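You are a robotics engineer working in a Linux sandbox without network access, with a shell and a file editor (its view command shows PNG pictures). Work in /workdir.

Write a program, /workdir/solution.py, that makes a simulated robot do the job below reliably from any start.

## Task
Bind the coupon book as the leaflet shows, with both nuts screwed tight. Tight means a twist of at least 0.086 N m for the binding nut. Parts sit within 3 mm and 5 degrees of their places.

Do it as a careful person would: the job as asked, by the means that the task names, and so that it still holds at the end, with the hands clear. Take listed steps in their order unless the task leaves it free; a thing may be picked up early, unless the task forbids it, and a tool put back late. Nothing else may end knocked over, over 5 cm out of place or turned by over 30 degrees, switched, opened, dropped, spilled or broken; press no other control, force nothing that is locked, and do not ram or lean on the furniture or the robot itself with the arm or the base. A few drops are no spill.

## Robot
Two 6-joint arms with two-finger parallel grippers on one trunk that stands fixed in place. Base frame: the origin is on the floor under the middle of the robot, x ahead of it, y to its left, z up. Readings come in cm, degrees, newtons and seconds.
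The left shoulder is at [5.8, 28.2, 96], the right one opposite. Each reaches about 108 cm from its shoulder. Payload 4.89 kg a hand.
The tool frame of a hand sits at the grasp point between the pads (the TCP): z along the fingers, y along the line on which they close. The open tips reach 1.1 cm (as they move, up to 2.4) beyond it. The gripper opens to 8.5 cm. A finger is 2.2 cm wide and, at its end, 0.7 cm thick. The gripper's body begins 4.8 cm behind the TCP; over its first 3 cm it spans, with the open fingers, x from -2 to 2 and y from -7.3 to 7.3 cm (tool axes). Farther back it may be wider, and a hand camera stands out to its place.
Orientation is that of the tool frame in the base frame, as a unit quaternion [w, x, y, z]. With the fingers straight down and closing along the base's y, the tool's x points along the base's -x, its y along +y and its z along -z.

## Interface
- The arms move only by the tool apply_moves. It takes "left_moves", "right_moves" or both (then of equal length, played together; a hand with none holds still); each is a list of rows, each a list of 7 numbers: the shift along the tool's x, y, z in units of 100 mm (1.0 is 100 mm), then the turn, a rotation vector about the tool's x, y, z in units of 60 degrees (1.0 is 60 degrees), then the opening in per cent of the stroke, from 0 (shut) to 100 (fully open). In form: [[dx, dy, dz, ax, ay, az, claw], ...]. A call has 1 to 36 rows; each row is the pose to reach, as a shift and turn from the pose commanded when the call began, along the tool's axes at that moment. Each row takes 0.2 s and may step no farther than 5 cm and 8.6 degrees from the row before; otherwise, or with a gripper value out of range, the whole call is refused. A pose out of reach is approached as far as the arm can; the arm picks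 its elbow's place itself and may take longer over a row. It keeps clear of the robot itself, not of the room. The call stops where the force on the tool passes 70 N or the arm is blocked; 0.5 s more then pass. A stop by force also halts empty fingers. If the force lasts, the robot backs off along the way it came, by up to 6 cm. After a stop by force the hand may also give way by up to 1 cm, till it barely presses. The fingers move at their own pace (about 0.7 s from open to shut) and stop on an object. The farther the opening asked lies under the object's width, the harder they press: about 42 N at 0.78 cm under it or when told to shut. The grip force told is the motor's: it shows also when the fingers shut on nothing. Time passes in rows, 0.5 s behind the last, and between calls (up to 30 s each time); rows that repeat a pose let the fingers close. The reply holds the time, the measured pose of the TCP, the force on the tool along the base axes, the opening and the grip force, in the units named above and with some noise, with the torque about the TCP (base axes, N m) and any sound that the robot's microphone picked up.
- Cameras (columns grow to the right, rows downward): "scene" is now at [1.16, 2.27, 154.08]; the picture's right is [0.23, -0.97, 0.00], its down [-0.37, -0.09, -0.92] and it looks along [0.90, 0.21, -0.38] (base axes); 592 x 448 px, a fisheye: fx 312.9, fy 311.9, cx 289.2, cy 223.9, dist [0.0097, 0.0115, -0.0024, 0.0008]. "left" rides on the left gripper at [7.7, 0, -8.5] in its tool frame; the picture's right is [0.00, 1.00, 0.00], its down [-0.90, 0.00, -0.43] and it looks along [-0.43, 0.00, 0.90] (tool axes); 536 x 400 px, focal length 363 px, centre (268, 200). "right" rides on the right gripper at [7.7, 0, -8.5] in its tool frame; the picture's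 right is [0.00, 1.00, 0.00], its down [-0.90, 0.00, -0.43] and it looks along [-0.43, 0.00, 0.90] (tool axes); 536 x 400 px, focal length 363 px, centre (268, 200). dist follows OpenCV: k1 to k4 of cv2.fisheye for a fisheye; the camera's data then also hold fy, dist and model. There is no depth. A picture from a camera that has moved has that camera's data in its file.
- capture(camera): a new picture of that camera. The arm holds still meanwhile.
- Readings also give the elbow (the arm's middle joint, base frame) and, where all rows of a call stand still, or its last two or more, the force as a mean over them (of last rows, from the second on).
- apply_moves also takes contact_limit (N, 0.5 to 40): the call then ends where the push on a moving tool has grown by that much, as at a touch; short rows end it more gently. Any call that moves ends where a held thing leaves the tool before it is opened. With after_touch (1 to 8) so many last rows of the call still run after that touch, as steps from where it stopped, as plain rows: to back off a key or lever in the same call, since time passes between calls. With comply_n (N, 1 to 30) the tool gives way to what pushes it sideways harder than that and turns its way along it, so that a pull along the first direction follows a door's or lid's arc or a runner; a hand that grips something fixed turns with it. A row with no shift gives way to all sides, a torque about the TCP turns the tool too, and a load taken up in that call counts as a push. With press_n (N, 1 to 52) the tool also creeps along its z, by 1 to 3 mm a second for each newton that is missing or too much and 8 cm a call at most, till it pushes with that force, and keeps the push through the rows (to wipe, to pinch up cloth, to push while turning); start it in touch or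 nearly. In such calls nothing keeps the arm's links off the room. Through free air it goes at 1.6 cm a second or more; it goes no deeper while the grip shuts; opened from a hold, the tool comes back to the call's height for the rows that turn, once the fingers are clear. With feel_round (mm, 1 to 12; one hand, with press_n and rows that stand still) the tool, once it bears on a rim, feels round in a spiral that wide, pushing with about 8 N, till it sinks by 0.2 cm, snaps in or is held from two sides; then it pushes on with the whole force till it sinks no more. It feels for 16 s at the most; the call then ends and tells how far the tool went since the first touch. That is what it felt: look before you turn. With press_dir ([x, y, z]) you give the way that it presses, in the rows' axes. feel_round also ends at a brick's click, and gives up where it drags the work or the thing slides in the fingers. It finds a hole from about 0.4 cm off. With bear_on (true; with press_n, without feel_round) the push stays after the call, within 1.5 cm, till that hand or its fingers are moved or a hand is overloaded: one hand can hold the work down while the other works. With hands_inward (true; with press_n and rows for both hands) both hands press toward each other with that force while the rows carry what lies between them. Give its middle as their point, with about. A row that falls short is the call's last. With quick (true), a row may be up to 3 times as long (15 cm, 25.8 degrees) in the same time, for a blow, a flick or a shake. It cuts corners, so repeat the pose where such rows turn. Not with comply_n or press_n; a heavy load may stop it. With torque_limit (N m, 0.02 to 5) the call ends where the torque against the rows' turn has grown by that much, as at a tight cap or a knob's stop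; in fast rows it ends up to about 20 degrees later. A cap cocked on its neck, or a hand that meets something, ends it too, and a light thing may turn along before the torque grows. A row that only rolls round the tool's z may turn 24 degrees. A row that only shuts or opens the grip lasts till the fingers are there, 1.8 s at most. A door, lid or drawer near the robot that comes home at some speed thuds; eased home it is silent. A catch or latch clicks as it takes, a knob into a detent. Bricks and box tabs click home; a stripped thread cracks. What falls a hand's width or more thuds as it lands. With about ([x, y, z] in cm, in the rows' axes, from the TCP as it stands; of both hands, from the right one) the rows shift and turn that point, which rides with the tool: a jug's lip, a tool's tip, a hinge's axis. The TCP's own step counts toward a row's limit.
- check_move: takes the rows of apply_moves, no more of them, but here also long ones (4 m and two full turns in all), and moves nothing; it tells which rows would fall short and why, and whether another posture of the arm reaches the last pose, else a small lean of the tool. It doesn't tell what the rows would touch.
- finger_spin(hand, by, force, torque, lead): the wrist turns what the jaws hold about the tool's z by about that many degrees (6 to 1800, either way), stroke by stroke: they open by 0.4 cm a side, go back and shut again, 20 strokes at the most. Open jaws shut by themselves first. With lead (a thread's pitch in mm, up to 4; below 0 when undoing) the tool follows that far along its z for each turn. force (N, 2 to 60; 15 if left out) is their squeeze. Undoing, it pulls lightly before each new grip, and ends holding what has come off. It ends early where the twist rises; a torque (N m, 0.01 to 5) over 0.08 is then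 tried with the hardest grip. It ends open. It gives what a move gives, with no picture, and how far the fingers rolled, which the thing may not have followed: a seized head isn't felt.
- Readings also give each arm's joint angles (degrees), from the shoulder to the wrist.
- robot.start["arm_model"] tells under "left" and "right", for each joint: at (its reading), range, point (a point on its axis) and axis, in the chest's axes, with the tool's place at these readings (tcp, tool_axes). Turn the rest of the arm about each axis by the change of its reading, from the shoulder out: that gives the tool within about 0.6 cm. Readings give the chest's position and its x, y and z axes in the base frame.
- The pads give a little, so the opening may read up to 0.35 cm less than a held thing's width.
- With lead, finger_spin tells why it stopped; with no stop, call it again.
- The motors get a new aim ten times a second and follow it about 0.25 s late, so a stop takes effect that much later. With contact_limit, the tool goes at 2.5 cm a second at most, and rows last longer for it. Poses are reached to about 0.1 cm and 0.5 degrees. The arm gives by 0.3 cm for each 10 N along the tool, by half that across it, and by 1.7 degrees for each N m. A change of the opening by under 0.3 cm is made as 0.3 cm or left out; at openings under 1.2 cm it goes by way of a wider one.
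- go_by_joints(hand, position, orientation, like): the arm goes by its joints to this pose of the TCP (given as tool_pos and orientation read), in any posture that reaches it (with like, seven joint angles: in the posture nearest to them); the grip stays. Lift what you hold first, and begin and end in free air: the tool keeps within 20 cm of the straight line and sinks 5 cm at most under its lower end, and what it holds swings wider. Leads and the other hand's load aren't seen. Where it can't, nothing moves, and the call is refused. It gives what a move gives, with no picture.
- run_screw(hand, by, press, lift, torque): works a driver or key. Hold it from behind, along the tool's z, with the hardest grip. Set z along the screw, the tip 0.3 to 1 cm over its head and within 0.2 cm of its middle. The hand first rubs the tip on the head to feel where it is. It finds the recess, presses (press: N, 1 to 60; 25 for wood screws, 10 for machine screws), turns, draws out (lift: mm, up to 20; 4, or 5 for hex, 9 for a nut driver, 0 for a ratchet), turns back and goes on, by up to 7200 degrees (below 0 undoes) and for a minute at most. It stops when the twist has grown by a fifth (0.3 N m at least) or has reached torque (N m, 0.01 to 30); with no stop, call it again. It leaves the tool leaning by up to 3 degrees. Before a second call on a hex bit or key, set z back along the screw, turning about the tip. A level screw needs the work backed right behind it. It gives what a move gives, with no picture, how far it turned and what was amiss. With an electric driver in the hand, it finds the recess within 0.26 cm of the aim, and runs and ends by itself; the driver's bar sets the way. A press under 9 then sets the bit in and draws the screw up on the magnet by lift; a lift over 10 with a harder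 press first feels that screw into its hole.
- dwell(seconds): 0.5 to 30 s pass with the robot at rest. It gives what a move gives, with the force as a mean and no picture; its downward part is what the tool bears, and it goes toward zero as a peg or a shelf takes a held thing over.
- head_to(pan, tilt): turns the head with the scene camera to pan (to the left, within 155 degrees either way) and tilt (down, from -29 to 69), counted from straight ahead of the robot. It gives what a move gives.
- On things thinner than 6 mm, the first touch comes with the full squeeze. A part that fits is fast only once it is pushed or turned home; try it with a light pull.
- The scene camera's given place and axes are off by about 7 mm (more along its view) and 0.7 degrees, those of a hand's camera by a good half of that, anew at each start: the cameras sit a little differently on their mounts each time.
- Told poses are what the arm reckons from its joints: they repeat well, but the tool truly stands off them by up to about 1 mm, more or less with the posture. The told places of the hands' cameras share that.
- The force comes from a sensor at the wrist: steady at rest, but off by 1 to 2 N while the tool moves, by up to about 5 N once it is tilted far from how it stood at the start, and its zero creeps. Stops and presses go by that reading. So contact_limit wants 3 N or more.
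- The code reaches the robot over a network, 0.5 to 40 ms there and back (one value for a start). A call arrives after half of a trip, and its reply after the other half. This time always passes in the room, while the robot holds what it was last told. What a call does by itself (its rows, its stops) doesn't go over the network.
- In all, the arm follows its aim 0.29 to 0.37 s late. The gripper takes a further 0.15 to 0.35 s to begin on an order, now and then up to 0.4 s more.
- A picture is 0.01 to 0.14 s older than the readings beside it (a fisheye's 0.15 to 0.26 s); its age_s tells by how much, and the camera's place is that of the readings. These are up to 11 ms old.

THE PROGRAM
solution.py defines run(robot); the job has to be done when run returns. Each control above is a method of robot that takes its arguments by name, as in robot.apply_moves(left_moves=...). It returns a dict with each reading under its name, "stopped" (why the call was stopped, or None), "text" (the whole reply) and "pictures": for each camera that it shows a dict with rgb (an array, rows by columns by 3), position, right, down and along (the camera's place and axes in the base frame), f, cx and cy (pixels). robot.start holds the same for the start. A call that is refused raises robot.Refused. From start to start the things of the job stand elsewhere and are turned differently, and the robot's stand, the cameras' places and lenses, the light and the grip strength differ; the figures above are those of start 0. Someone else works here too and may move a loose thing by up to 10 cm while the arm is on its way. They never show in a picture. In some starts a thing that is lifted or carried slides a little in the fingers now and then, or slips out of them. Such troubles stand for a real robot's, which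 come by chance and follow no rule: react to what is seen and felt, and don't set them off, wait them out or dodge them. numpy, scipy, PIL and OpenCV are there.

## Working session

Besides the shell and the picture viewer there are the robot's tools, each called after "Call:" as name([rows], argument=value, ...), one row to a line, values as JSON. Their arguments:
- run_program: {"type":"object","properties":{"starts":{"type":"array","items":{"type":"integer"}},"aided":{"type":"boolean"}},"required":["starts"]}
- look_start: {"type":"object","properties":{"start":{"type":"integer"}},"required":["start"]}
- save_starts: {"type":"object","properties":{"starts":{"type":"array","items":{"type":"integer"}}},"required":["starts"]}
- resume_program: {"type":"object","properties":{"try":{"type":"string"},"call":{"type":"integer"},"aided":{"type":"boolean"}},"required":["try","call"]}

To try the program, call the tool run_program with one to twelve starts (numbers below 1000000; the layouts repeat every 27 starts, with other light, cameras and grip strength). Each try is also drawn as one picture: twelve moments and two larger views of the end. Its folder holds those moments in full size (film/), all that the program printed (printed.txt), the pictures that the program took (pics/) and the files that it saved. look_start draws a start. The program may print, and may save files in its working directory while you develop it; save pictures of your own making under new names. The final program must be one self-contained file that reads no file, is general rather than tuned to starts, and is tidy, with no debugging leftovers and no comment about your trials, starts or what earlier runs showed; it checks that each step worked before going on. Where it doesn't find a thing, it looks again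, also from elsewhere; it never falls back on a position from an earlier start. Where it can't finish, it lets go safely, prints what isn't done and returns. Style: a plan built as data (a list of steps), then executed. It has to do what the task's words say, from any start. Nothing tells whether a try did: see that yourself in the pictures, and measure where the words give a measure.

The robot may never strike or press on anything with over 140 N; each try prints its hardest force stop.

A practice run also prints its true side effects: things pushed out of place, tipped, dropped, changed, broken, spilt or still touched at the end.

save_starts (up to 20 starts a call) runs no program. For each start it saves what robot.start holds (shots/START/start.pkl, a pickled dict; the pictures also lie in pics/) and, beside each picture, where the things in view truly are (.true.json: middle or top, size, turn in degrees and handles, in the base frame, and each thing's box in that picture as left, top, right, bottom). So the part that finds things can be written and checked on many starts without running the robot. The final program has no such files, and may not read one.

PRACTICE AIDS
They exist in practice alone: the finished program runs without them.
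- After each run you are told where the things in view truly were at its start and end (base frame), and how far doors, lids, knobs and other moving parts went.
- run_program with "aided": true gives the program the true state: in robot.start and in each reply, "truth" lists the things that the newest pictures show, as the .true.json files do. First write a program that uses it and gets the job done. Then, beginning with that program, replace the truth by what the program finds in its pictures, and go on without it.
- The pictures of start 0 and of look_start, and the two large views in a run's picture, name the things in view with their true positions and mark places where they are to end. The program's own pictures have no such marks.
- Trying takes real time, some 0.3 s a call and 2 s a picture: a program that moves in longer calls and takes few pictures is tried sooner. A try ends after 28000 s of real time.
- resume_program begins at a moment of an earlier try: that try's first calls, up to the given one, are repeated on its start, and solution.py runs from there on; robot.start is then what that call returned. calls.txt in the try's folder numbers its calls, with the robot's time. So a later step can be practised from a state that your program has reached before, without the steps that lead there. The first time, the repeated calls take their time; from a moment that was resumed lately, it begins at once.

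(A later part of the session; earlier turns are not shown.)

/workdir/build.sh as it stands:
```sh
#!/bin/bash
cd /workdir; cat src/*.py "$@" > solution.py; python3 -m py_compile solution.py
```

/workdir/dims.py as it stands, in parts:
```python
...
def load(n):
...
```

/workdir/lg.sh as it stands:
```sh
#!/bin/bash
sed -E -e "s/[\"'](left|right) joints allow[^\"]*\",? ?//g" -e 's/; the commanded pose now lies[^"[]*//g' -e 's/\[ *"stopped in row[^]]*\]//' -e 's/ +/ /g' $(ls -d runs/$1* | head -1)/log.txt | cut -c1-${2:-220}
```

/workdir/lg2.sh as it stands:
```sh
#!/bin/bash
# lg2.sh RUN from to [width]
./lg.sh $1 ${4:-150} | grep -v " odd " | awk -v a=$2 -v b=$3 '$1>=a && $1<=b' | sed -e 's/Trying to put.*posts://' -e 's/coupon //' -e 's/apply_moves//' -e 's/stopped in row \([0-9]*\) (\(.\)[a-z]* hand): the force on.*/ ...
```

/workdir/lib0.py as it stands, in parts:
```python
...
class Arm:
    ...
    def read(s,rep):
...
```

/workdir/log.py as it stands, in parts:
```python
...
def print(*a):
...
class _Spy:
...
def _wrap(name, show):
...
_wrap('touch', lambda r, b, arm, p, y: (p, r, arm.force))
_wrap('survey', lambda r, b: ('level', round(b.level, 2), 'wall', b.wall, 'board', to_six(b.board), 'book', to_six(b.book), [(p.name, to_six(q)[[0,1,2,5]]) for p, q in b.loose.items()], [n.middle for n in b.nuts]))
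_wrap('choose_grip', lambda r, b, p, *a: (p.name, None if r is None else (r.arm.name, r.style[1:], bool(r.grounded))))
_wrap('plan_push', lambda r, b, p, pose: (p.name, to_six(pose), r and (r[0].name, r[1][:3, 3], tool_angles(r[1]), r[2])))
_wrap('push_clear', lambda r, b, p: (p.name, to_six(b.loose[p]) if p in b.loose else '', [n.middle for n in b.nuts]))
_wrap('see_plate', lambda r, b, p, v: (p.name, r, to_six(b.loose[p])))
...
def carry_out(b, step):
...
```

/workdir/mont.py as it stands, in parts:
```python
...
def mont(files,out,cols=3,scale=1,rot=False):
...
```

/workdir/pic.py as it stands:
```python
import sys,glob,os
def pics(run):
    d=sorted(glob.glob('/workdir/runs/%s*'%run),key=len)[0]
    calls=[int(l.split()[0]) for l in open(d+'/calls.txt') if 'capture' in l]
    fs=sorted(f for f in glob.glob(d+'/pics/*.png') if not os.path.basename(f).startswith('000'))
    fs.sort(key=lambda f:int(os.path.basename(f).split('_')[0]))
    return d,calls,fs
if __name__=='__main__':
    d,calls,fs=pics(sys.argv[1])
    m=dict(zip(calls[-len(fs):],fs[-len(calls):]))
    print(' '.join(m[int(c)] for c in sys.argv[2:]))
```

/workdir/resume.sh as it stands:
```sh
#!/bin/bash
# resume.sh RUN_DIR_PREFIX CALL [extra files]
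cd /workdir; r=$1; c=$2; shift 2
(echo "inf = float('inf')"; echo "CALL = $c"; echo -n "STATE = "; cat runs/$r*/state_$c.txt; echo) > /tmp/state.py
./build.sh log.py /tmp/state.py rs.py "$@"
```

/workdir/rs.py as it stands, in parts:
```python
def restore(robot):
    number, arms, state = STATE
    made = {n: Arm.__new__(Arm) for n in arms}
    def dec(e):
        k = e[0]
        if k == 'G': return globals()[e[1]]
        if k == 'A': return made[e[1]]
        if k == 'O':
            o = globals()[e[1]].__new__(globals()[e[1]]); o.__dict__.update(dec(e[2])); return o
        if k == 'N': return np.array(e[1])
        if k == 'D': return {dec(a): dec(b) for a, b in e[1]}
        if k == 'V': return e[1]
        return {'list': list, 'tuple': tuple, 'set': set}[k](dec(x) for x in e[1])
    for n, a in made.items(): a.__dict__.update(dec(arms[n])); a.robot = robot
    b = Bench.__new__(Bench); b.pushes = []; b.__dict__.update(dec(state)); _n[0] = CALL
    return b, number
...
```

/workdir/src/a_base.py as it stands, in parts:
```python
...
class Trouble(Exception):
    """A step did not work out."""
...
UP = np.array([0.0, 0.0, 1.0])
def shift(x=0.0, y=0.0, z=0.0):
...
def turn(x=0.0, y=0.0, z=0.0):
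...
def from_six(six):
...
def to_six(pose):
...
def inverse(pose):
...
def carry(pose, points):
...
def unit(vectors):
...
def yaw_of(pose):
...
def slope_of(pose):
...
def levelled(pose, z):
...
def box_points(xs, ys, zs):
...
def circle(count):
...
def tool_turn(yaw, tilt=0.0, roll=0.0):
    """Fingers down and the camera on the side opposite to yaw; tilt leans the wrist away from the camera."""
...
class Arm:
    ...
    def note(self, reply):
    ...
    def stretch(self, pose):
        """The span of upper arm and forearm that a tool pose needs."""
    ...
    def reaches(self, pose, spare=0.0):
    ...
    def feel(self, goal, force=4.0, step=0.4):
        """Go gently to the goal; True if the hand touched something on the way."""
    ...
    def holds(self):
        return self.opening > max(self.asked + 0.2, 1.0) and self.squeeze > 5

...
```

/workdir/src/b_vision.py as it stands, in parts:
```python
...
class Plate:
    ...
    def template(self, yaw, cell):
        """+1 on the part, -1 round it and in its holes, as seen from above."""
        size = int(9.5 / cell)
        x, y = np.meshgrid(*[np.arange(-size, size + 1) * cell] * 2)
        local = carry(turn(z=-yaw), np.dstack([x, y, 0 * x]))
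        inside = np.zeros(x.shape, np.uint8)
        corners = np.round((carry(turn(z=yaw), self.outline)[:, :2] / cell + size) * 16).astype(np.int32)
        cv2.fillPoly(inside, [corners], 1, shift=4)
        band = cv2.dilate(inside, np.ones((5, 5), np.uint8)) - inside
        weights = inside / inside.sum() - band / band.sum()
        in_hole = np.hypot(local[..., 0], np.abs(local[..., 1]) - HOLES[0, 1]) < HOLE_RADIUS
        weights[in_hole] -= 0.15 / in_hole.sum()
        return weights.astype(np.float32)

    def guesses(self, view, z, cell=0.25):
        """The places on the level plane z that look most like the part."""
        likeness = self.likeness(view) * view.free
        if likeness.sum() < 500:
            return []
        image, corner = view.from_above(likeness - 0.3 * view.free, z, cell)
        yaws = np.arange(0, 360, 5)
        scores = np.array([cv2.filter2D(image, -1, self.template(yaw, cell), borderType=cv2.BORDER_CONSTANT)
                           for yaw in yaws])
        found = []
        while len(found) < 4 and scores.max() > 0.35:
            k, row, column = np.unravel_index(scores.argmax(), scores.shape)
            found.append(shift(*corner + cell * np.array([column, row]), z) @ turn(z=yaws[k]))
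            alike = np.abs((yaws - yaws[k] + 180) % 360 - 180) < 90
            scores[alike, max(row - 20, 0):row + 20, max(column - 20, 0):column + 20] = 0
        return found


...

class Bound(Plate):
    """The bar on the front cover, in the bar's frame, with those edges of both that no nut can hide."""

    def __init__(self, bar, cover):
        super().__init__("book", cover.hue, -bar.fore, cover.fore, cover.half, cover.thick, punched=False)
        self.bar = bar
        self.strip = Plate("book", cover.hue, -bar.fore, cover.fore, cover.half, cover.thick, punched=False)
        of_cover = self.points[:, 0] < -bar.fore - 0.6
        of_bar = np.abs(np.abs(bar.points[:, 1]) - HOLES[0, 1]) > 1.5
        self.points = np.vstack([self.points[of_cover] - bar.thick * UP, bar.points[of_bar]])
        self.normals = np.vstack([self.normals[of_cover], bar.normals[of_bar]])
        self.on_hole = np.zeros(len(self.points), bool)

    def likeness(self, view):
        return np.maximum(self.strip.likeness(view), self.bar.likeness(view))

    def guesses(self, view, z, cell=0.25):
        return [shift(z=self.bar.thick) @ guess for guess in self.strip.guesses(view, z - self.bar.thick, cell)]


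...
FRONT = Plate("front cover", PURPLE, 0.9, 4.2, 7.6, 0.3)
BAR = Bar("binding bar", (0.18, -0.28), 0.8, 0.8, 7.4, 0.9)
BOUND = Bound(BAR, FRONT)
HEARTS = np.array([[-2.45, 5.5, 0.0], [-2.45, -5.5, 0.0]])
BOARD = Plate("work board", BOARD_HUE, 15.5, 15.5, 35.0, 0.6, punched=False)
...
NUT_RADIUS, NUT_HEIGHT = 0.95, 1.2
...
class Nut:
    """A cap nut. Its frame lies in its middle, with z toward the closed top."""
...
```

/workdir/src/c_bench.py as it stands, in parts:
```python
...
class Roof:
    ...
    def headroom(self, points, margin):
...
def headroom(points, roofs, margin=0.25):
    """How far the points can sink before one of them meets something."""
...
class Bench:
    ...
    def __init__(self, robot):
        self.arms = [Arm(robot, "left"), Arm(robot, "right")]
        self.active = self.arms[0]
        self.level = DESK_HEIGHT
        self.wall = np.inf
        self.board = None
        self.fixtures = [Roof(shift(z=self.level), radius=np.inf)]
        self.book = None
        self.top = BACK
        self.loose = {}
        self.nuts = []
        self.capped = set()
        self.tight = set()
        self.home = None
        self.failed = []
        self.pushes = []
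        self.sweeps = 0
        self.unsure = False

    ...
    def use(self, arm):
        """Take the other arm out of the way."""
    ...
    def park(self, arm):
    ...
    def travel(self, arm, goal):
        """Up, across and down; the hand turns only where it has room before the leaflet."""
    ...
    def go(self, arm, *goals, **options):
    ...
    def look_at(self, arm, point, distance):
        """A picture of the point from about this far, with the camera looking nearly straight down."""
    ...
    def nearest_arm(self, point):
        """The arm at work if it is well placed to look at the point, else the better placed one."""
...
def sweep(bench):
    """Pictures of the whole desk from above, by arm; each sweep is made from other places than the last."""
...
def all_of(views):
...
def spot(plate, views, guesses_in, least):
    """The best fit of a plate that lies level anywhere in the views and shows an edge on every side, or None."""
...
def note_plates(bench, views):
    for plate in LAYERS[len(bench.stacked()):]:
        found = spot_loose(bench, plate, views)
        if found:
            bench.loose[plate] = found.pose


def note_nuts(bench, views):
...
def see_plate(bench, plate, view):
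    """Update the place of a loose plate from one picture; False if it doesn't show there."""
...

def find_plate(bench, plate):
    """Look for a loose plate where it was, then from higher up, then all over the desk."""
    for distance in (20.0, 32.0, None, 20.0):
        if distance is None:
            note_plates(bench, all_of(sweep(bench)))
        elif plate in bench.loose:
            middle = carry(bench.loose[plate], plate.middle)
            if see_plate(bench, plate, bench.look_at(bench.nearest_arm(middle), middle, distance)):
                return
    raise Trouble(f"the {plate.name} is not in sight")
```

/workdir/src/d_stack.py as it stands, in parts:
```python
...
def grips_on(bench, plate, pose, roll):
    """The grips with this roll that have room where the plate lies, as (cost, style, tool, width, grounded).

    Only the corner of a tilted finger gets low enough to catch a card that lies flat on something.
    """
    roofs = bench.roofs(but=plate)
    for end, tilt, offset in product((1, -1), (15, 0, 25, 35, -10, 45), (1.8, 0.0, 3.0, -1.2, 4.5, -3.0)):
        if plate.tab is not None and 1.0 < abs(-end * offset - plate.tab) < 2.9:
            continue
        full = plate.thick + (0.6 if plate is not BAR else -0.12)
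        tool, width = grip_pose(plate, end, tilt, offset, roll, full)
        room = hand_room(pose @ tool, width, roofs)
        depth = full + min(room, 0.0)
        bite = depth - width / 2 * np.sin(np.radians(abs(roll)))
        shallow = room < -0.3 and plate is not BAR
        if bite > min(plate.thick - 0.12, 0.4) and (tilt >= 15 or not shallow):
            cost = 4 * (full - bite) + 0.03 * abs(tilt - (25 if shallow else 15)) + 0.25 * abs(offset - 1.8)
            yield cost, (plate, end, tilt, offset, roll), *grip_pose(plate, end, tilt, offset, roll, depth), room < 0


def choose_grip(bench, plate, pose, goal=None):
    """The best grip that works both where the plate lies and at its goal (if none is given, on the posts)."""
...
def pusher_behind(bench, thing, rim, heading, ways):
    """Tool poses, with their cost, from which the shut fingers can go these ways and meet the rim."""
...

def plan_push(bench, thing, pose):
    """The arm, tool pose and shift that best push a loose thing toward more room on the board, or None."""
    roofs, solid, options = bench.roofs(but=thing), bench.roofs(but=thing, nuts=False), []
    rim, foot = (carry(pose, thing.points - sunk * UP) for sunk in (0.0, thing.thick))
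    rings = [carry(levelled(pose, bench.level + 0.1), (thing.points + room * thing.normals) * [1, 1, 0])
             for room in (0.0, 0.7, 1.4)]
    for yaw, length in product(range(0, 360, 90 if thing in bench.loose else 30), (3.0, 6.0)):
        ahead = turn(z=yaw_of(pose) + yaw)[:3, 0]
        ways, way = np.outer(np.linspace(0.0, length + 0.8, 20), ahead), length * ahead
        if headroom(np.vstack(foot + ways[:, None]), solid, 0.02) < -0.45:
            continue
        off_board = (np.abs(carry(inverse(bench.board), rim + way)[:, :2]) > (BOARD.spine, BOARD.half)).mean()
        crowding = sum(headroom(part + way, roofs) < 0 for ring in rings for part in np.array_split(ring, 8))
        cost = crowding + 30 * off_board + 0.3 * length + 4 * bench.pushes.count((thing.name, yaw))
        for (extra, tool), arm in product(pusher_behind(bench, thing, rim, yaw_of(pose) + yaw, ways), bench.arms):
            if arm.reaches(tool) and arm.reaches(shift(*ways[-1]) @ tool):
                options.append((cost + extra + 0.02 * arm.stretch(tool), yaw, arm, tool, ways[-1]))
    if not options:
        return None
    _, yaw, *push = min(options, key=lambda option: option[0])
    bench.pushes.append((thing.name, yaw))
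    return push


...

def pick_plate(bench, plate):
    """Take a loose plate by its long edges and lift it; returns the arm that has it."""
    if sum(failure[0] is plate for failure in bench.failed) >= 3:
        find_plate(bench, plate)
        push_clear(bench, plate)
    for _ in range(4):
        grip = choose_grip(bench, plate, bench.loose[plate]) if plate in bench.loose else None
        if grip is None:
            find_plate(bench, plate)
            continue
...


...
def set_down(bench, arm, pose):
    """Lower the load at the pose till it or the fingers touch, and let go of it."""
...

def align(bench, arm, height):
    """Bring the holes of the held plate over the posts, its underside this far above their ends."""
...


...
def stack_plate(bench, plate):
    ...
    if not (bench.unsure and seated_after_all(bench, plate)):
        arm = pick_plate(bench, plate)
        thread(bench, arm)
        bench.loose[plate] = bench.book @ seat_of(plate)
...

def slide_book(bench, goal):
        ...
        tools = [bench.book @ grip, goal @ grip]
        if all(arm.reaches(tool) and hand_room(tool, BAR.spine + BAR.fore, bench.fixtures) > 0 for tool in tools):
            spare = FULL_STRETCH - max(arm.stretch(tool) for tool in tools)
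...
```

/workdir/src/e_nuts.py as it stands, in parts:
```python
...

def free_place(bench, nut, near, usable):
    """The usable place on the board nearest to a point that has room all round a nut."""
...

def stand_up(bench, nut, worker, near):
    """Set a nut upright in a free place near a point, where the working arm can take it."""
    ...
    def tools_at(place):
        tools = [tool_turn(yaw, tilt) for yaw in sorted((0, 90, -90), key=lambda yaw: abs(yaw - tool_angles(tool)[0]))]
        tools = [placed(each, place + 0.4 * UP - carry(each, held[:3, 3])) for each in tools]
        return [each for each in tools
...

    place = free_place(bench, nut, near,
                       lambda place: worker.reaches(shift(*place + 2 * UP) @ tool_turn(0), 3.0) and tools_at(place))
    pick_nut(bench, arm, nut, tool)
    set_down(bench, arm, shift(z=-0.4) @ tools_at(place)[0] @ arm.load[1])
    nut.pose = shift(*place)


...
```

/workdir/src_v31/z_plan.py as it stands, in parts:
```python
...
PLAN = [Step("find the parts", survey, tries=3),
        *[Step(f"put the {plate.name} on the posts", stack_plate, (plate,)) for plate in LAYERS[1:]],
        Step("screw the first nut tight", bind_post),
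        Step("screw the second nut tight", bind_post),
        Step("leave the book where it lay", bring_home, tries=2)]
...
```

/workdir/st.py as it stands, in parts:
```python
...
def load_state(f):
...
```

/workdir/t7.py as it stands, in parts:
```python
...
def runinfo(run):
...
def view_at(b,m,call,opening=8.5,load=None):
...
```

```bash
cd /workdir && python3 - <<'EOF'
def sub(f, a, b, n=1):
    s=open(f).read(); assert s.count(a)==n, (f,a,s.count(a)); open(f,'w').write(s.replace(a,b))
def cut(f, a, z, b):
    s=open(f).read(); i=s.index(a); j=s.index(z,i); open(f,'w').write(s[:i]+b+s[j:])
D='src/d_stack.py'
cut(D,'def plan_push','def pick_plate','''def pushes_on(bench, thing):
    """The ways to push a loose thing, as (cost, style, arm, tool pose, shift); the more room they give the cheaper."""
    pose = bench.loose[thing] if thing in bench.loose else shift(*thing.middle)
    roofs, solid = bench.roofs(but=thing), bench.roofs(but=thing, nuts=False)
    rim, foot = (carry(pose, thing.points - sunk * UP) for sunk in (0.0, thing.thick))
    rings = [carry(levelled(pose, bench.level + 0.1), (thing.points + room * thing.normals) * [1, 1, 0])
             for room in (0.0, 0.7, 1.4)]
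    for yaw, length in product(range(0, 360, 90 if thing in bench.loose else 30), (3.0, 6.0)):
        ahead = turn(z=yaw_of(pose) + yaw)[:3, 0]
        ways, way = np.outer(np.linspace(0.0, length + 0.8, 20), ahead), length * ahead
        if headroom(np.vstack(foot + ways[:, None]), solid, 0.02) < -0.45:
            continue
        off_board = (np.abs(carry(inverse(bench.board), rim + way)[:, :2]) > (BOARD.spine, BOARD.half)).mean()
        crowding = sum(headroom(part + way, roofs) < 0 for ring in rings for part in np.array_split(ring, 8))
        cost = crowding + 30 * off_board + 0.3 * length + 4 * bench.failed.count((thing.name, yaw))
        for (extra, tool), arm in product(pusher_behind(bench, thing, rim, yaw_of(pose) + yaw, ways), bench.arms):
            if arm.reaches(tool) and arm.reaches(shift(*ways[-1]) @ tool):
                yield cost + extra + 0.02 * arm.stretch(tool), (thing.name, yaw), arm, tool, ways[-1]


def push_clear(bench, thing):
    """Push a loose thing that is hard to take where it lies, or the nut beside such a nut, with the shut fingers."""
    things = [thing] if thing in bench.loose else [nut for nut in bench.nuts
                                                   if np.linalg.norm(nut.middle - thing.middle) < 4.0]
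    options = [option for each in things for option in pushes_on(bench, each)]
    if not options:
        return
    _, style, arm, tool, way = min(options, key=lambda option: option[0])
    bench.failed = [failure for failure in bench.failed if failure[0] is not thing] + [style]
    bench.use(arm).asked = 0.0
    bench.travel(arm, shift(z=2.0) @ tool)
    touched = arm.feel(tool, force=3.0)
    arm.feel(shift(*way + 0.15 * touched * UP) @ arm.aim, force=6.0)
    back = shift(*-0.4 * unit(way)) @ arm.aim
    bench.go(arm, back, shift(z=3.0) @ back, step=1.0)
    note_nuts(bench, all_of(sweep(bench)))
    if thing in bench.loose:
        bench.loose[thing] = shift(*way - 0.8 * unit(way)) @ bench.loose[thing]
        find_plate(bench, thing)


''')
sub('src/c_bench.py','        self.pushes = []\n','')
sub('rs.py',' b.pushes = [];','')
cut('log.py',"_wrap('plan_push'","_wrap('push_clear'",'')
sub('log.py',"[n.middle for n in b.nuts]))\n_wrap('see_plate'","[n.middle for n in b.nuts], b.failed[-1:]))\n_wrap('see_plate'")
EOF
cat > x11.py <<'EOF'


def run(robot):
    spy = _Spy(robot)
    b, number = restore(spy)
    for arm in b.arms:
        arm.note(robot.start); arm.aim, arm.load, arm.asked = arm.pose, None, arm.opening
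    b.active = min(b.arms, key=lambda a: abs(a.pose[1, 3] - b.book[1, 3]))
    SETUP(b)
    b.unsure = True
    for step in PLAN[number:number + STEPS]:
        if not carry_out(b, step): print('Not done', step.what); break
    for arm in b.arms: b.park(arm)
EOF
cat > /tmp/setup.py <<'EOF'

STEPS = 1
def SETUP(b):
    b.book = from_six(np.array([85.74, -4.97, 74.79, 0, 0, -.47])); b.nuts = [Nut(shift(84.17, -11.38, 74.49))]
EOF
./resume.sh 031_start23 405 /tmp/setup.py x11.py
```

```text
(no output)
```

Call:
resume_program(try="031_start23", call=448, aided=true)

```text
start 23: the program ran to its end; ended at 1179 s after 206 calls; force stops 0; side effects: none; picture: runs/032_start23/film.png
truly, at the start (base frame, cm): blue coupon middle [81.3, 16.7, 75.6], turned -90.0 degrees; green coupon middle [72.4, -26.3, 75.6], turned -90.0 degrees; yellow coupon middle [72.5, 16.7, 75.6], turned -90.0 degrees; pink coupon middle [81.2, -26.3, 75.6], turned -90.0 degrees; front cover middle [90.5, 16.7, 75.6], turned -90.0 degrees; binding bar middle [92.2, -33.1, 75.0], turned -102.0 degrees; binding nut middle [97.1, -13.2, 75.2], turned -3.0 degrees; binding nut middle [86.5, -17.6, 75.2], turned -4.0 degrees; back cover middle [83.7, -4.8, 76.0], turned -90.0 degrees; brown work board middle [83.7, -4.8, 74.7], turned -90.0 degrees
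truly, at the end (base frame, cm): blue coupon middle [83.7, -5.0, 75.0], turned -90.0 degrees; green coupon middle [83.7, -5.0, 75.2], turned -90.0 degrees; yellow coupon middle [83.6, -5.0, 75.4], turned -90.0 degrees; pink coupon middle [83.6, -5.0, 75.6], turned -90.0 degrees; front cover middle [84.1, -5.0, 75.8], turned -90.0 degrees; binding bar middle [85.7, -5.0, 76.4], turned -91.0 degrees; binding nut middle [85.7, -10.0, 77.5], turned -70.0 degrees; binding nut middle [85.8, 0.0, 77.5], turned 78.0 degrees
469 Trying to screw the second nut tight: the nut does not stand free.
609 A nut is tight, with a twist of 0.235 N m.
```

```bash
cd /workdir && ./lg2.sh 032_start23 400 500 | grep -v hole_seen; cat > /tmp/setup.py <<'EOF'

STEPS = 2
def SETUP(b):
    b.nuts = [Nut(shift(90.6, -13.2, 74.56)), Nut(shift(88.5, -13.6, 75.2))]
EOF
./resume.sh 031_start26 169 /tmp/setup.py x11.py
```

```text
405 STEP screw the second nut tight 781.7
405 choose_post 1 right
411 see_nut False right [ 83.75 -10.68 74.49] [0. 0. 1.]
419 see_nut False right [ 83.8 -10.78 75.09] [0. 0. 1.]
441 see_nut False right [ 83.83 -10.79 75.09] [0. 0. 1.]
449 see_nut False right [ 83.79 -10.8 75.09] [0. 0. 1.]
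469 push_clear binding nut [array([ 83.92, -14.88, 75.09])] [('binding nut', 270)]
469 PRINT Trying to screw the second nut tight: the nut does not stand free.
474 find_cap [0.04 0.06 0. ]
474 find_cap None
474 measure_book True [85.73 -4.93 74.79 -0. 0. -0.58] {0}
474 choose_post 1 right
480 see_nut True right [ 83.89 -14.83 75.13] [ 0. -0. -1.]
480 straight_grip right None
480 righting_grip right [ 83.52 -15.48 77.2 ] [ 60. -20. 0.] 50.0
482 find_cap [0.01 0.03 0. ]
485 close_on [0.05 0. 0.05] 1.77 16.7 [-0.6 -0.7 1.2]
490 reply  928.7 r touch row 7
499 see_nut True right [ 84.62 -18.26 75.46] [-0.04 0.99 0.12]
499 straight_grip right None
499 righting_grip right [ 84.58 -17.32 77.23] [-87.65 -28. 0. ] 50.0
```

Call:
resume_program(try="031_start26", call=224, aided=true)

```text
start 26: the program ran to its end; ended at 991 s after 302 calls; force stops 0; side effects: none; picture: runs/033_start26/film.png
truly, at the start (base frame, cm): blue coupon middle [86.3, 16.7, 75.6], turned -90.0 degrees; green coupon middle [77.4, -26.3, 75.6], turned -90.0 degrees; yellow coupon middle [77.5, 16.7, 75.6], turned -90.0 degrees; pink coupon middle [86.2, -26.3, 75.6], turned -90.0 degrees; front cover middle [95.5, 16.7, 75.6], turned -90.0 degrees; binding bar middle [74.9, -4.7, 75.0], turned -61.0 degrees; binding nut middle [82.9, -6.3, 75.2], turned 46.0 degrees; binding nut middle [91.2, -15.0, 75.2], turned 69.0 degrees
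truly, at the end (base frame, cm): blue coupon middle [84.9, -6.6, 75.0], turned -91.0 degrees; green coupon middle [84.9, -6.8, 75.2], turned -91.0 degrees; yellow coupon middle [84.9, -6.7, 75.4], turned -91.0 degrees; pink coupon middle [84.9, -6.6, 75.6], turned -91.0 degrees; front cover middle [85.3, -6.7, 75.8], turned -91.0 degrees; binding bar middle [86.9, -6.7, 76.4], turned 89.0 degrees; binding nut middle [86.8, -11.7, 77.5], turned -112.0 degrees
193 Trying to screw the first nut tight: no hand can get at the nut.
228 Trying to screw the first nut tight: no hand can get at the nut.
257 Trying to screw the first nut tight: no hand can get at the nut.
360 A nut is tight, with a twist of 0.170 N m.
469 A nut is tight, with a twist of 0.185 N m.
```

```bash
cd /workdir; ./lg2.sh 033_start26 160 280 | grep -v hole_seen
```

```text
169 STEP screw the first nut tight 387.5
169 choose_post 1 right
175 see_nut True right [ 88.53 -13.61 75.27] [-0. 0. 1.]
175 straight_grip right None
178 reply  405.7 r touch row 4
193 push_clear binding nut [array([ 90.2 , -13.36, 75.16])] [('binding nut', 0)]
193 PRINT Trying to screw the first nut tight: no hand can get at the nut.
198 find_cap None
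198 measure_book True [90.75 -4.71 74.86 0. -0. 0.16] set()
198 choose_post 1 right
202 see_nut False right [ 91.08 -13.28 75.16] [0. 0. 1.]
210 see_nut True right [ 89.37 -13.64 75.25] [-0. 0. 1.]
210 straight_grip right None
213 reply  461.2 r touch row 9
228 push_clear binding nut [array([ 92.53, -13.19, 75.16]), array([ 93.41, -12.65, 75.16])] [('binding nut', 0)]
228 PRINT Trying to screw the first nut tight: no hand can get at the nut.
233 find_cap None
233 measure_book True [90.78 -4.7 74.87 0. -0. 0.24] set()
233 choose_post 1 right
239 see_nut True right [ 92.01 -13.52 75.29] [-0. 0. 1.]
239 straight_grip right None
241 reply  508.3 r touch row 8
257 push_clear binding nut [array([ 91.64, -13.99, 75.16]), array([ 94.26, -18.77, 75.16])] [('binding nut', 270)]
257 PRINT Trying to screw the first nut tight: no hand can get at the nut.
262 find_cap None
262 measure_book True [90.77 -4.71 74.86 0. -0. 0.21] set()
262 choose_post 1 right
268 see_nut True right [ 91.62 -14.06 75.24] [-0. 0. 1.]
268 straight_grip right (array([ 91.62, -14.06, 77.49]), array([-60., 0., 0.]))
270 find_cap [0.02 0. 0. ]
273 close_on [ 0.01 0.04 -0.01] 1.85 18.1 [0.3 0.1 0.4]
277 nut_slide -0.04694739765281309
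277 find_cap None
277 measure_book True [90.77 -4.72 74.86 0. -0. 0.1 ] set()
280 reply  578.7 r touch row 8
280 set_on_post [-0. -0.1 2.83] 17.7
```

```bash
cd /workdir && sed -i 's/arm.feel(shift(\*way + 0.15 \* touched \* UP) @ arm.aim, force=6.0)/arm.feel(shift(*way + 0.15 * touched * UP) @ arm.aim, force=12.0 if thing.thick > 0.5 else 6.0)/' src/d_stack.py && grep -n "force=12" src/d_stack.py; sed -n 153,158p runs/030_start26/calls.txt; cat > /tmp/setup.py <<'EOF'

STEPS = 1
def SETUP(b):
    b.loose[BAR] = from_six(np.array([84.09, -7.17, 75.5, 0, 0, 5.66]))
    b.failed = []
    b.home = b.book
EOF
./resume.sh 030_start26 142 /tmp/setup.py x11.py
```

```text
152:    arm.feel(shift(*way + 0.15 * touched * UP) @ arm.aim, force=12.0 if thing.thick > 0.5 else 6.0)
153 272.6 s apply_moves
154 274.5 s apply_moves
155 275.8 s apply_moves
156 277.5 s apply_moves
157 279.2 s apply_moves
158 279.2 s capture
```

Call:
resume_program(try="030_start26", call=156, aided=true)

```text
start 26: the program ran to its end; ended at 821 s after 334 calls; force stops 0; side effects: none; picture: runs/034_start26/film.png
truly, at the start (base frame, cm): blue coupon middle [86.3, 16.7, 75.6], turned -90.0 degrees; green coupon middle [77.4, -26.3, 75.6], turned -90.0 degrees; yellow coupon middle [77.5, 16.7, 75.6], turned -90.0 degrees; pink coupon middle [86.2, -26.3, 75.6], turned -90.0 degrees; front cover middle [95.5, 16.7, 75.6], turned -90.0 degrees; binding bar middle [74.9, -4.7, 75.0], turned -61.0 degrees; binding nut middle [82.9, -6.3, 75.2], turned 46.0 degrees; binding nut middle [91.2, -15.0, 75.2], turned 69.0 degrees
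truly, at the end (base frame, cm): blue coupon middle [88.7, -4.9, 75.0], turned -90.0 degrees; green coupon middle [88.6, -4.8, 75.2], turned -90.0 degrees; yellow coupon middle [88.7, -4.8, 75.4], turned -90.0 degrees; pink coupon middle [88.7, -4.9, 75.6], turned -90.0 degrees; front cover middle [89.1, -4.9, 75.8], turned -90.0 degrees; binding bar middle [84.3, -7.3, 75.4], turned -86.0 degrees; binding nut middle [82.6, -6.3, 75.2], turned 45.0 degrees; binding nut middle [91.2, -15.0, 75.2], turned 69.0 degrees
192 Trying to put the binding bar on the posts: the binding bar is not in sight.
223 Trying to put the binding bar on the posts: the binding bar is not in sight.
254 Trying to put the binding bar on the posts: the binding bar is not in sight.
285 Trying to put the binding bar on the posts: the binding bar is not in sight.
316 Trying to put the binding bar on the posts: the binding bar is not in sight.
347 Trying to put the binding bar on the posts: the binding bar is not in sight.
378 Trying to put the binding bar on the posts: the binding bar is not in sight.
409 Trying to put the binding bar on the posts: the binding bar is not in sight.
440 Trying to put the binding bar on the posts: the binding bar is not in sight.
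471 Trying to put the binding bar on the posts: the binding bar is not in sight.
474 Not done put the binding bar on the posts
```

```bash
cd /workdir; ./lg2.sh 034_start26 140 300 | grep -v hole_seen | head -60
```

```text
142 STEP put the binding bar on the posts 277.5
142 choose_grip binding bar None
144 see_plate binding bar True [ 84.25 -7.58 75.46 3.22 -89.72 2.47]
144 choose_grip binding bar None
146 see_plate binding bar True [ 84.2 -6.6 75.07 3.41 -88.4 2.24]
146 choose_grip binding bar None
148 see_plate binding bar True [ 84.87 -7.15 75.8 1.2 -35.77 3.46]
148 choose_grip binding bar ('right', (-1, 15, 4.5, 6), True)
151 see_plate binding bar False [ 84.87 -7.15 75.8 1.2 -35.77 3.46]
154 see_plate binding bar True [ 84.85 -7.19 75.8 1.47 -36.15 3.37]
174 see_plate binding bar False [ 78.86 -7.54 75.8 1.47 -36.15 3.37]
192 PRINT  the binding bar is not in sight.
197 is_seated binding bar False [90.68 -4.81 74.84 -0. -0. -0.31]
199 measure_book True [90.69 -4.78 74.95 0. -0. -0.17] set()
199 is_seated binding bar False [90.69 -4.78 74.95 0. -0. -0.17]
199 choose_grip binding bar ('right', (-1, 15, 1.8, 6), True)
202 see_plate binding bar False [ 78.86 -7.54 75.8 1.47 -36.15 3.37]
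223 PRINT  the binding bar is not in sight.
228 is_seated binding bar False [90.69 -4.78 74.95 0. -0. -0.17]
230 measure_book True [90.69 -4.78 74.93 0. -0. -0.17] set()
230 is_seated binding bar False [90.69 -4.78 74.93 0. -0. -0.17]
230 choose_grip binding bar ('right', (-1, 15, 1.8, 6), True)
233 see_plate binding bar False [ 78.86 -7.54 75.8 1.47 -36.15 3.37]
254 PRINT  the binding bar is not in sight.
259 is_seated binding bar False [90.69 -4.78 74.93 0. -0. -0.17]
261 measure_book True [90.71 -4.77 74.93 0. -0. -0.18] set()
261 is_seated binding bar False [90.71 -4.77 74.93 0. -0. -0.18]
261 choose_grip binding bar ('right', (-1, 15, 1.8, 6), True)
264 see_plate binding bar False [ 78.86 -7.54 75.8 1.47 -36.15 3.37]
285 PRINT  the binding bar is not in sight.
290 is_seated binding bar False [90.71 -4.77 74.93 0. -0. -0.18]
292 measure_book True [90.69 -4.76 74.95 0. -0. -0.28] set()
292 is_seated binding bar False [90.69 -4.76 74.95 0. -0. -0.28]
292 choose_grip binding bar ('right', (-1, 15, 1.8, 6), True)
295 see_plate binding bar False [ 78.86 -7.54 75.8 1.47 -36.15 3.37]
```

```bash
cd /workdir && ls runs/034_start26/pics/*.png | wc -l; head -3 runs/034_start26/calls.txt; python3 - <<'EOF'
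import pic,mont
d,calls,fs=pic.pics('034_start26'); m=dict(zip(calls[-len(fs):],fs[-len(calls):])); ks=[k for k in m if 180<k<222]; print(ks)
d,calls,fs=pic.pics('031_start16'); m2=dict(zip(calls[-len(fs):],fs[-len(calls):]))
mont.mont([m[k] for k in (188,190,ks[-5])]+[m2[k] for k in (221,223,235)],'v/a.png',3,1)
EOF
```

```text
128
1 3.8 s apply_moves
2 7.7 s apply_moves
3 10.4 s apply_moves
[182, 184, 186, 188, 190, 193, 195, 197, 200, 202, 204, 206, 211, 213, 216, 219, 221]
```

View /workdir/v/a.png

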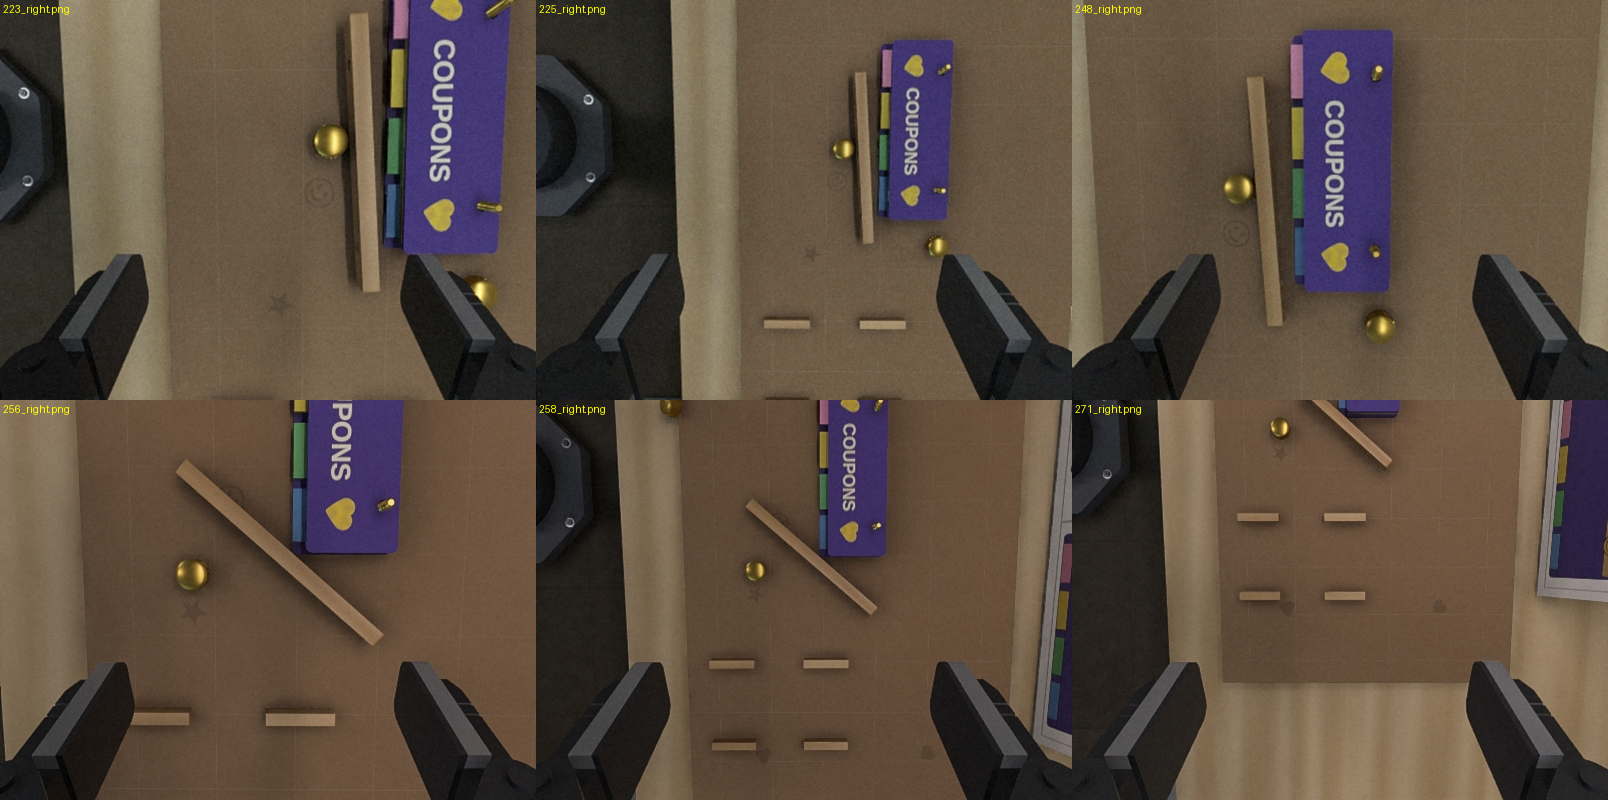

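```bash
cd /workdir && python3 - <<'EOF'
def sub(f, a, b, n=1):
    s=open(f).read(); assert s.count(a)==n, (f,a,s.count(a)); open(f,'w').write(s.replace(a,b))
def cut(f, a, z, b):
    s=open(f).read(); i=s.index(a); j=s.index(z,i); open(f,'w').write(s[:i]+b+s[j:])
A,B,C,D,E='src/a_base.py','src/b_vision.py','src/c_bench.py','src/d_stack.py','src/e_nuts.py'
sub(B,'''        weights[in_hole] -= 0.15 / in_hole.sum()
        return weights.astype(np.float32)

    def guesses(self, view, z, cell=0.25):
        """The places on the level plane z that look most like the part."""
        likeness = self.likeness(view) * view.free
        if likeness.sum() < 500:
''','''        weights[in_hole] -= 0.15 / in_hole.sum()
        return weights.astype(np.float32)

    def guesses(self, view, z):
        return self.matches(view, self.likeness(view) * view.free, z)

    def matches(self, view, likeness, z, cell=0.25):
        """The places on the level plane z that look most like the part."""
        if likeness.sum() < 500:
''')
sub(B,'''class Bound(Plate):''','''class Edgewise(Bar):
    """The upper part of a bar that stands on its narrow side: a strip that is lighter than the board round it."""

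    def guesses(self, view, z):
        lighter = np.clip((view.light - cv2.blur(view.light, (61, 61))) / 0.15, 0, 1)
        return self.matches(view, lighter * (self.likeness(view) > 0.4) * view.free, z)


class Bound(Plate):''')
sub(B,'''    def guesses(self, view, z, cell=0.25):
        return [shift(z=self.bar.thick) @ guess for guess in self.strip.guesses(view, z - self.bar.thick, cell)]''',
'''    def guesses(self, view, z):
        return [shift(z=self.bar.thick) @ guess for guess in self.strip.guesses(view, z - self.bar.thick)]''')
sub(B,'BOUND = Bound(BAR, FRONT)\n','EDGEWISE = Edgewise("binding bar", BAR.hue, 0.45, 0.45, 7.4, 0.9, punched=False)\nBAR_WIDTH = BAR.spine + BAR.fore\nBOUND = Bound(BAR, FRONT)\n')
s=open(D).read().replace('BAR.spine + BAR.fore','BAR_WIDTH'); open(D,'w').write(s)
sub(C,'''    if found:
        bench.loose[plate] = found.pose
    return found is not None
''','''    if found is None or slope_of(found.pose) > 60:
        return False
    bench.loose[plate] = found.pose
    return True
''')
cut(C,'def find_plate','    raise Trouble(f"the {plate.name} is not in sight")','''def find_plate(bench, plate):
    """Look for a loose plate where it was, then from higher up, then all over the desk."""
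    for distance in (20.0, 32.0, None, 20.0):
        if distance is None:
            views = all_of(sweep(bench))
            note_plates(bench, views)
        elif plate in bench.loose:
            middle = carry(bench.loose[plate], plate.middle)
            if see_plate(bench, plate, bench.look_at(bench.nearest_arm(middle), middle, distance)):
                return
    if isinstance(plate, Bar):
        bench.loose.pop(EDGEWISE, None)
        found = spot(EDGEWISE, views, lambda view: EDGEWISE.guesses(view, bench.level + BAR_WIDTH), 0.7)
        if found:
            bench.loose.pop(BAR, None)
            bench.loose[EDGEWISE] = found.pose
            raise Trouble("the binding bar stands on its narrow side")
''')
sub(D,'full = plate.thick + (0.6 if plate is not BAR else -0.12)','full = plate.thick + (-0.12 if isinstance(plate, Bar) else 0.6)')
sub(D,'shallow = room < -0.3 and plate is not BAR','shallow = room < -0.3 and not isinstance(plate, Bar)')
sub(D,'''def pick_plate(bench, plate):
    """Take a loose plate by its long edges and lift it; returns the arm that has it."""''','''def pick_plate(bench, plate, goal=None):
    """Take a loose plate by its long edges and lift it; returns the arm that has it."""''')
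sub(D,'grip = choose_grip(bench, plate, bench.loose[plate]) if plate in bench.loose else None','grip = choose_grip(bench, plate, bench.loose[plate], goal) if plate in bench.loose else None')
cut(E,'def free_place','def stand_up','')
sub(E,'''    place = free_place(bench, nut, near,
                       lambda place: worker.reaches(shift(*place + 2 * UP) @ tool_turn(0), 3.0) and tools_at(place))
''','''    place = free_place(bench, nut, np.vstack([radius * circle(16) for radius in (0.8, 1.6, 2.4, 3.2)]), near,
                       lambda place: worker.reaches(shift(*place + 2.6 * UP) @ tool_turn(0), 3.0) and tools_at(place))
''')
sub(E,'''place + 0.4 * UP - carry(each, held[:3, 3]))''','''place + (NUT_HEIGHT / 2 + 0.4) * UP - carry(each, held[:3, 3]))''')
sub(E,'''    nut.pose = shift(*place)
''','''    nut.pose = shift(*place + NUT_HEIGHT / 2 * UP)
''')
sub(D,'def align(','''def free_place(bench, thing, around, near, usable):
    """The usable place on the board nearest to a point at which nothing but this thing stands on the points around."""
    places = carry(bench.board, box_points(np.arange(-11, 12, 2.0), np.arange(-31, 32, 2.0), (0,)))
    roofs = bench.roofs(but=thing)
    for place in places[np.linalg.norm(places - near, axis=1).argsort()]:
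        if headroom(place + around + 0.2 * UP, roofs) > 0 and usable(place):
            return place
    raise Trouble(f"there is no room to set the {thing.name} down")


def lay_bar_flat(bench):
    """Carry the bar that stands on its narrow side to a free place, and tip it over there."""
    find_plate(bench, EDGEWISE)
    pose = bench.loose[EDGEWISE]
    upright = shift(z=BAR_WIDTH) @ turn(z=yaw_of(pose))
    around = carry(turn(z=yaw_of(pose)), box_points(np.linspace(-3.5, 3.5, 11), np.linspace(-8, 8, 21), (0,)))
    goal = shift(*free_place(bench, EDGEWISE, around, pose[:3, 3] - [4.0, 0.0, 0.0], lambda place: True)) @ upright
    arm = pick_plate(bench, EDGEWISE, goal)
    start, end = (goal @ shift(aside, 0, 0.35) @ inverse(arm.load[1]) for aside in (-2.0, 0.8))
    set_down(bench, arm, goal)
    arm.asked = 0.0
    bench.travel(arm, shift(z=2.0) @ start)
    arm.feel(start)
    arm.feel(end)
    bench.go(arm, shift(z=3.0) @ arm.aim, step=1.0)
    del bench.loose[EDGEWISE]
    bench.loose[BAR] = levelled(goal @ shift(1.3), bench.level + BAR.thick)
    find_plate(bench, BAR)


def align(''')
sub(D,'''        arm = pick_plate(bench, plate)
        thread''','''        if EDGEWISE in bench.loose:
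            lay_bar_flat(bench)
        arm = pick_plate(bench, plate)
        thread''')
sub(D,'''        bench.loose[thing] = shift(*way - 0.8 * unit(way)) @ bench.loose[thing]
''','''        bench.loose[thing] = shift(*way / 2) @ bench.loose[thing]
''')
sub(D,'''    else:
        push_clear(bench, plate)
''','''    else:
        push_clear(bench, plate)
''')
EOF
./build.sh; cat > t17.py <<'EOF'
from t7 import *
for run,st,cs in (('034_start26','030_start26',range(155,192)),('031_start16','031_start16',range(221,268)),('029_start108','029_start108',range(0,17))):
    d,calls,fs=pic.pics(run); off=14 if run.startswith('034') else 0
    m=dict(zip(calls[-len(fs):],fs[-len(calls):]))
    d2,_,states,_=runinfo(st); b=load_state(d2+'/state_%d.txt'%states[6])
    for c in m:
        if c-off not in cs: continue
        v,arm=view_at(b,m,c); t=time.time()
        f=spot(EDGEWISE,[v],lambda view: EDGEWISE.guesses(view,b.level+BAR_WIDTH),0.7)
        print(run,c,len(EDGEWISE.guesses(v,b.level+1.6)),f and (to_six(f.pose),round(f.quality,2),f.matched),round(time.time()-t,1))
EOF
python3 t17.py
```

```text
034_start26 175 4 None 0.5
034_start26 177 4 None 0.6
034_start26 179 4 (array([84.05, -4.42, 76.15,  0.  ,  0.  ,  3.57]), 0.72, 29) 0.6
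034_start26 182 2 None 0.4
034_start26 184 2 None 0.4
034_start26 186 4 (array([84.43, -7.16, 75.9 , -0.18, -0.01,  3.57]), 1.0, 41) 0.5
034_start26 188 4 (array([84.36, -7.22, 75.98, -0.01, -0.01,  3.59]), 1.0, 41) 0.4
034_start26 190 4 (array([84.39, -7.19, 75.87, -0.01,  0.01,  3.59]), 1.0, 41) 0.4
034_start26 193 4 None 0.6
034_start26 195 4 None 0.6
034_start26 197 4 (array([84.27, -7.22, 75.88,  0.32,  0.2 ,  3.55]), 1.0, 78) 0.5
034_start26 200 4 None 0.6
034_start26 202 4 None 0.6
034_start26 204 4 (array([ 84.63, -11.34,  76.66,   0.06,   0.06,   3.72]), 0.72, 43) 0.6
031_start16 221 4 (array([ 85.17, -22.49,  75.96,   0.29,  -0.38,  48.97]), 1.0, 78) 0.5
031_start16 223 4 (array([ 85.05, -22.35,  76.47,  -0.01,  -0.14,  48.98]), 1.0, 78) 0.5
031_start16 226 4 None 0.5
031_start16 228 4 None 0.5
031_start16 230 4 None 0.6
031_start16 233 4 None 0.6
031_start16 235 4 None 0.5
031_start16 237 4 (array([ 85.19, -22.44,  75.93,  -0.19,   0.05,  49.  ]), 1.0, 78) 0.5
031_start16 239 4 (array([ 85.21, -22.49,  75.96,   0.25,  -0.41,  48.98]), 1.0, 78) 0.4
031_start16 244 4 (array([ 85.12, -22.54,  75.89,   0.06,   0.04,  48.95]), 1.0, 41) 0.4
031_start16 246 4 (array([ 85.24, -22.52,  76.13,   0.  ,   0.  ,  48.96]), 0.95, 39) 0.4
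031_start16 248 4 (array([ 85.21, -22.48,  75.97,   0.11,   0.06,  48.91]), 1.0, 41) 0.4
031_start16 250 4 (array([ 85.2 , -22.48,  75.94,   0.23,  -0.39,  48.98]), 1.0, 78) 0.4
031_start16 252 4 (array([ 85.17, -22.44,  75.92,   0.01,  -0.17,  48.94]), 1.0, 78) 0.4
031_start16 255 4 None 0.5
031_start16 257 4 None 0.5
031_start16 259 2 None 0.4
031_start16 262 4 None 0.5
031_start16 264 4 (array([ 85.25, -22.33,  75.8 ,  -0.21,  -0.09,  48.93]), 1.0, 41) 0.5
031_start16 266 4 (array([ 85.15, -22.46,  75.84,   0.25,   0.11,  48.93]), 1.0, 41) 0.5
029_start108 4 4 None 0.5
029_start108 6 4 None 0.6
029_start108 8 4 None 0.6
029_start108 11 4 None 0.6
029_start108 13 4 None 0.6
029_start108 15 4 None 0.6
```

```bash
cd /workdir && sed -i 's/bench.level + BAR_WIDTH), 0.7)/bench.level + BAR_WIDTH), 0.85)/' src/c_bench.py && sed -i 's/max(self.asked + 0.2, 1.0)/max(self.asked + 0.2, 0.6)/' src/a_base.py && cat >> /tmp/setup.py <<'EOF'
    for step in PLAN: step.tries = 4
EOF
./resume.sh 030_start26 142 /tmp/setup.py x11.py
```

```text
(no output)
```

Call:
resume_program(try="030_start26", call=156, aided=true)

```text
start 26: the program ran to its end; ended at 491 s after 129 calls; force stops 0; side effects: none; picture: runs/035_start26/film.png
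truly, at the start (base frame, cm): blue coupon middle [86.3, 16.7, 75.6], turned -90.0 degrees; green coupon middle [77.4, -26.3, 75.6], turned -90.0 degrees; yellow coupon middle [77.5, 16.7, 75.6], turned -90.0 degrees; pink coupon middle [86.2, -26.3, 75.6], turned -90.0 degrees; front cover middle [95.5, 16.7, 75.6], turned -90.0 degrees; binding bar middle [74.9, -4.7, 75.0], turned -61.0 degrees; binding nut middle [82.9, -6.3, 75.2], turned 46.0 degrees; binding nut middle [91.2, -15.0, 75.2], turned 69.0 degrees
truly, at the end (base frame, cm): blue coupon middle [88.7, -4.8, 75.0], turned -90.0 degrees; green coupon middle [88.6, -4.8, 75.2], turned -90.0 degrees; yellow coupon middle [88.7, -4.8, 75.4], turned -90.0 degrees; pink coupon middle [88.7, -4.9, 75.6], turned -90.0 degrees; front cover middle [89.1, -4.9, 75.8], turned -90.0 degrees; binding bar middle [90.7, -4.9, 76.4], turned -90.0 degrees; binding nut middle [82.1, -6.4, 75.2], turned 44.0 degrees; binding nut middle [91.2, -15.0, 75.2], turned 69.0 degrees
218 Trying to put the binding bar on the posts: the binding bar stands on its narrow side.
```

```bash
cd /workdir; ./lg2.sh 035_start26 140 400 | grep -v hole_seen | head -70
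```

```text
142 STEP put the binding bar on the posts 277.5
142 choose_grip binding bar None
144 see_plate binding bar False [84.09 -7.17 75.5 0. 0. 5.66]
162 see_plate binding bar True [ 84.88 -7.15 75.82 0.89 -35.78 3.59]
162 choose_grip binding bar ('right', (-1, 15, 4.5, 6), True)
165 see_plate binding bar False [ 84.88 -7.15 75.82 0.89 -35.78 3.59]
168 see_plate binding bar True [ 84.87 -7.15 75.79 1.15 -35.95 3.49]
168 choose_grip binding bar ('right', (-1, 15, 4.5, 6), True)
171 see_plate binding bar False [ 84.87 -7.15 75.79 1.15 -35.95 3.49]
174 see_plate binding bar True [ 84.87 -7.16 75.8 1.25 -36.37 3.47]
174 choose_grip binding bar ('right', (-1, 15, 4.5, 6), True)
177 see_plate binding bar False [ 84.87 -7.16 75.8 1.25 -36.37 3.47]
180 see_plate binding bar True [ 84.87 -7.18 75.79 1.4 -36.64 3.38]
200 see_plate binding bar False [ 81.47 -7.38 75.79 1.4 -36.64 3.38]
218 PRINT  the binding bar stands on its narrow side.
223 is_seated binding bar False [90.68 -4.81 74.84 -0. -0. -0.31]
225 measure_book True [90.69 -4.8 74.93 0. -0. -0.16] set()
225 is_seated binding bar False [90.69 -4.8 74.93 0. -0. -0.16]
227 see_plate binding bar True [83.47 -7.26 75.98 -0.03 -5.44 3.64]
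227 choose_grip binding bar ('right', (1, 15, 3.0, 0), False)
229 see_plate binding bar True [ 83.45 -7.27 75.96 0.25 -10.45 3.61]
232 close_on [0.02 0.02 0.1 ] 0.92 18.4 [0.9 0.2 2.7]
234 see_load [ 5.82 -0. 3.12] [ 83.12 -3.99 80.46 0.69 -10.62 3.62] 0.88 18.5 [ 0.5 0.5 -0.4]
236 reply  441.5 r touch row 4
242 reply  451.5 r touch row 4
245 see_plate binding bar True [ 79.16 -14.9 76.04 -3.2 0.21 3.29]
245 choose_grip binding bar ('right', (1, 15, 1.8, 0), False)
247 see_plate binding bar True [ 79.18 -14.92 76.01 -3.38 -0.18 3.32]
250 close_on [ 0.02 -0.05 -0.04] 1.6 16.7 [0.7 0.4 0.4]
252 see_load [ 1.38 -0.02 2.34] [ 79.18 -14.96 80.33 -2.97 -1.04 3.15] 1.6 16.2 [ 0.2 0.2 -0.3]
254 see_load [ 1.39 -0. 2.28] [86.48 -7.8 84.76 -0.01 -0.79 -0.07] 1.6 16.3 [ 0. -0.2 -0.4]
254 measure_book True [90.7 -4.8 74.96 -0. -0. -0.26] set()
257 see_load [ 1.4 -0.01 2.29] [90.66 -4.77 78.64 0.19 0.62 -0.52] 1.6 16.4 [0.4 0. 0.6]
259 see_load [ 1.39 -0.01 2.28] [90.77 -4.76 78.67 0.12 0.01 -0.54] 1.6 16.6 [0.4 0.3 0.2]
261 see_load [ 1.4 -0.01 2.28] [90.77 -4.76 78.64 0.11 -0.83 -0.51] 1.6 16.0 [0.3 0.4 0.3]
262 stir_down True [-0.05 0.02 0.01]
263 see_load [1.44 0.01 2.27] [90.7 -4.72 77.88 -0.14 0.66 -0.57] 1.6 16.9 [0.5 0.1 0.5]
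269 is_seated binding bar True [90.69 -4.76 74.94 -0. 0. -0.18]
```

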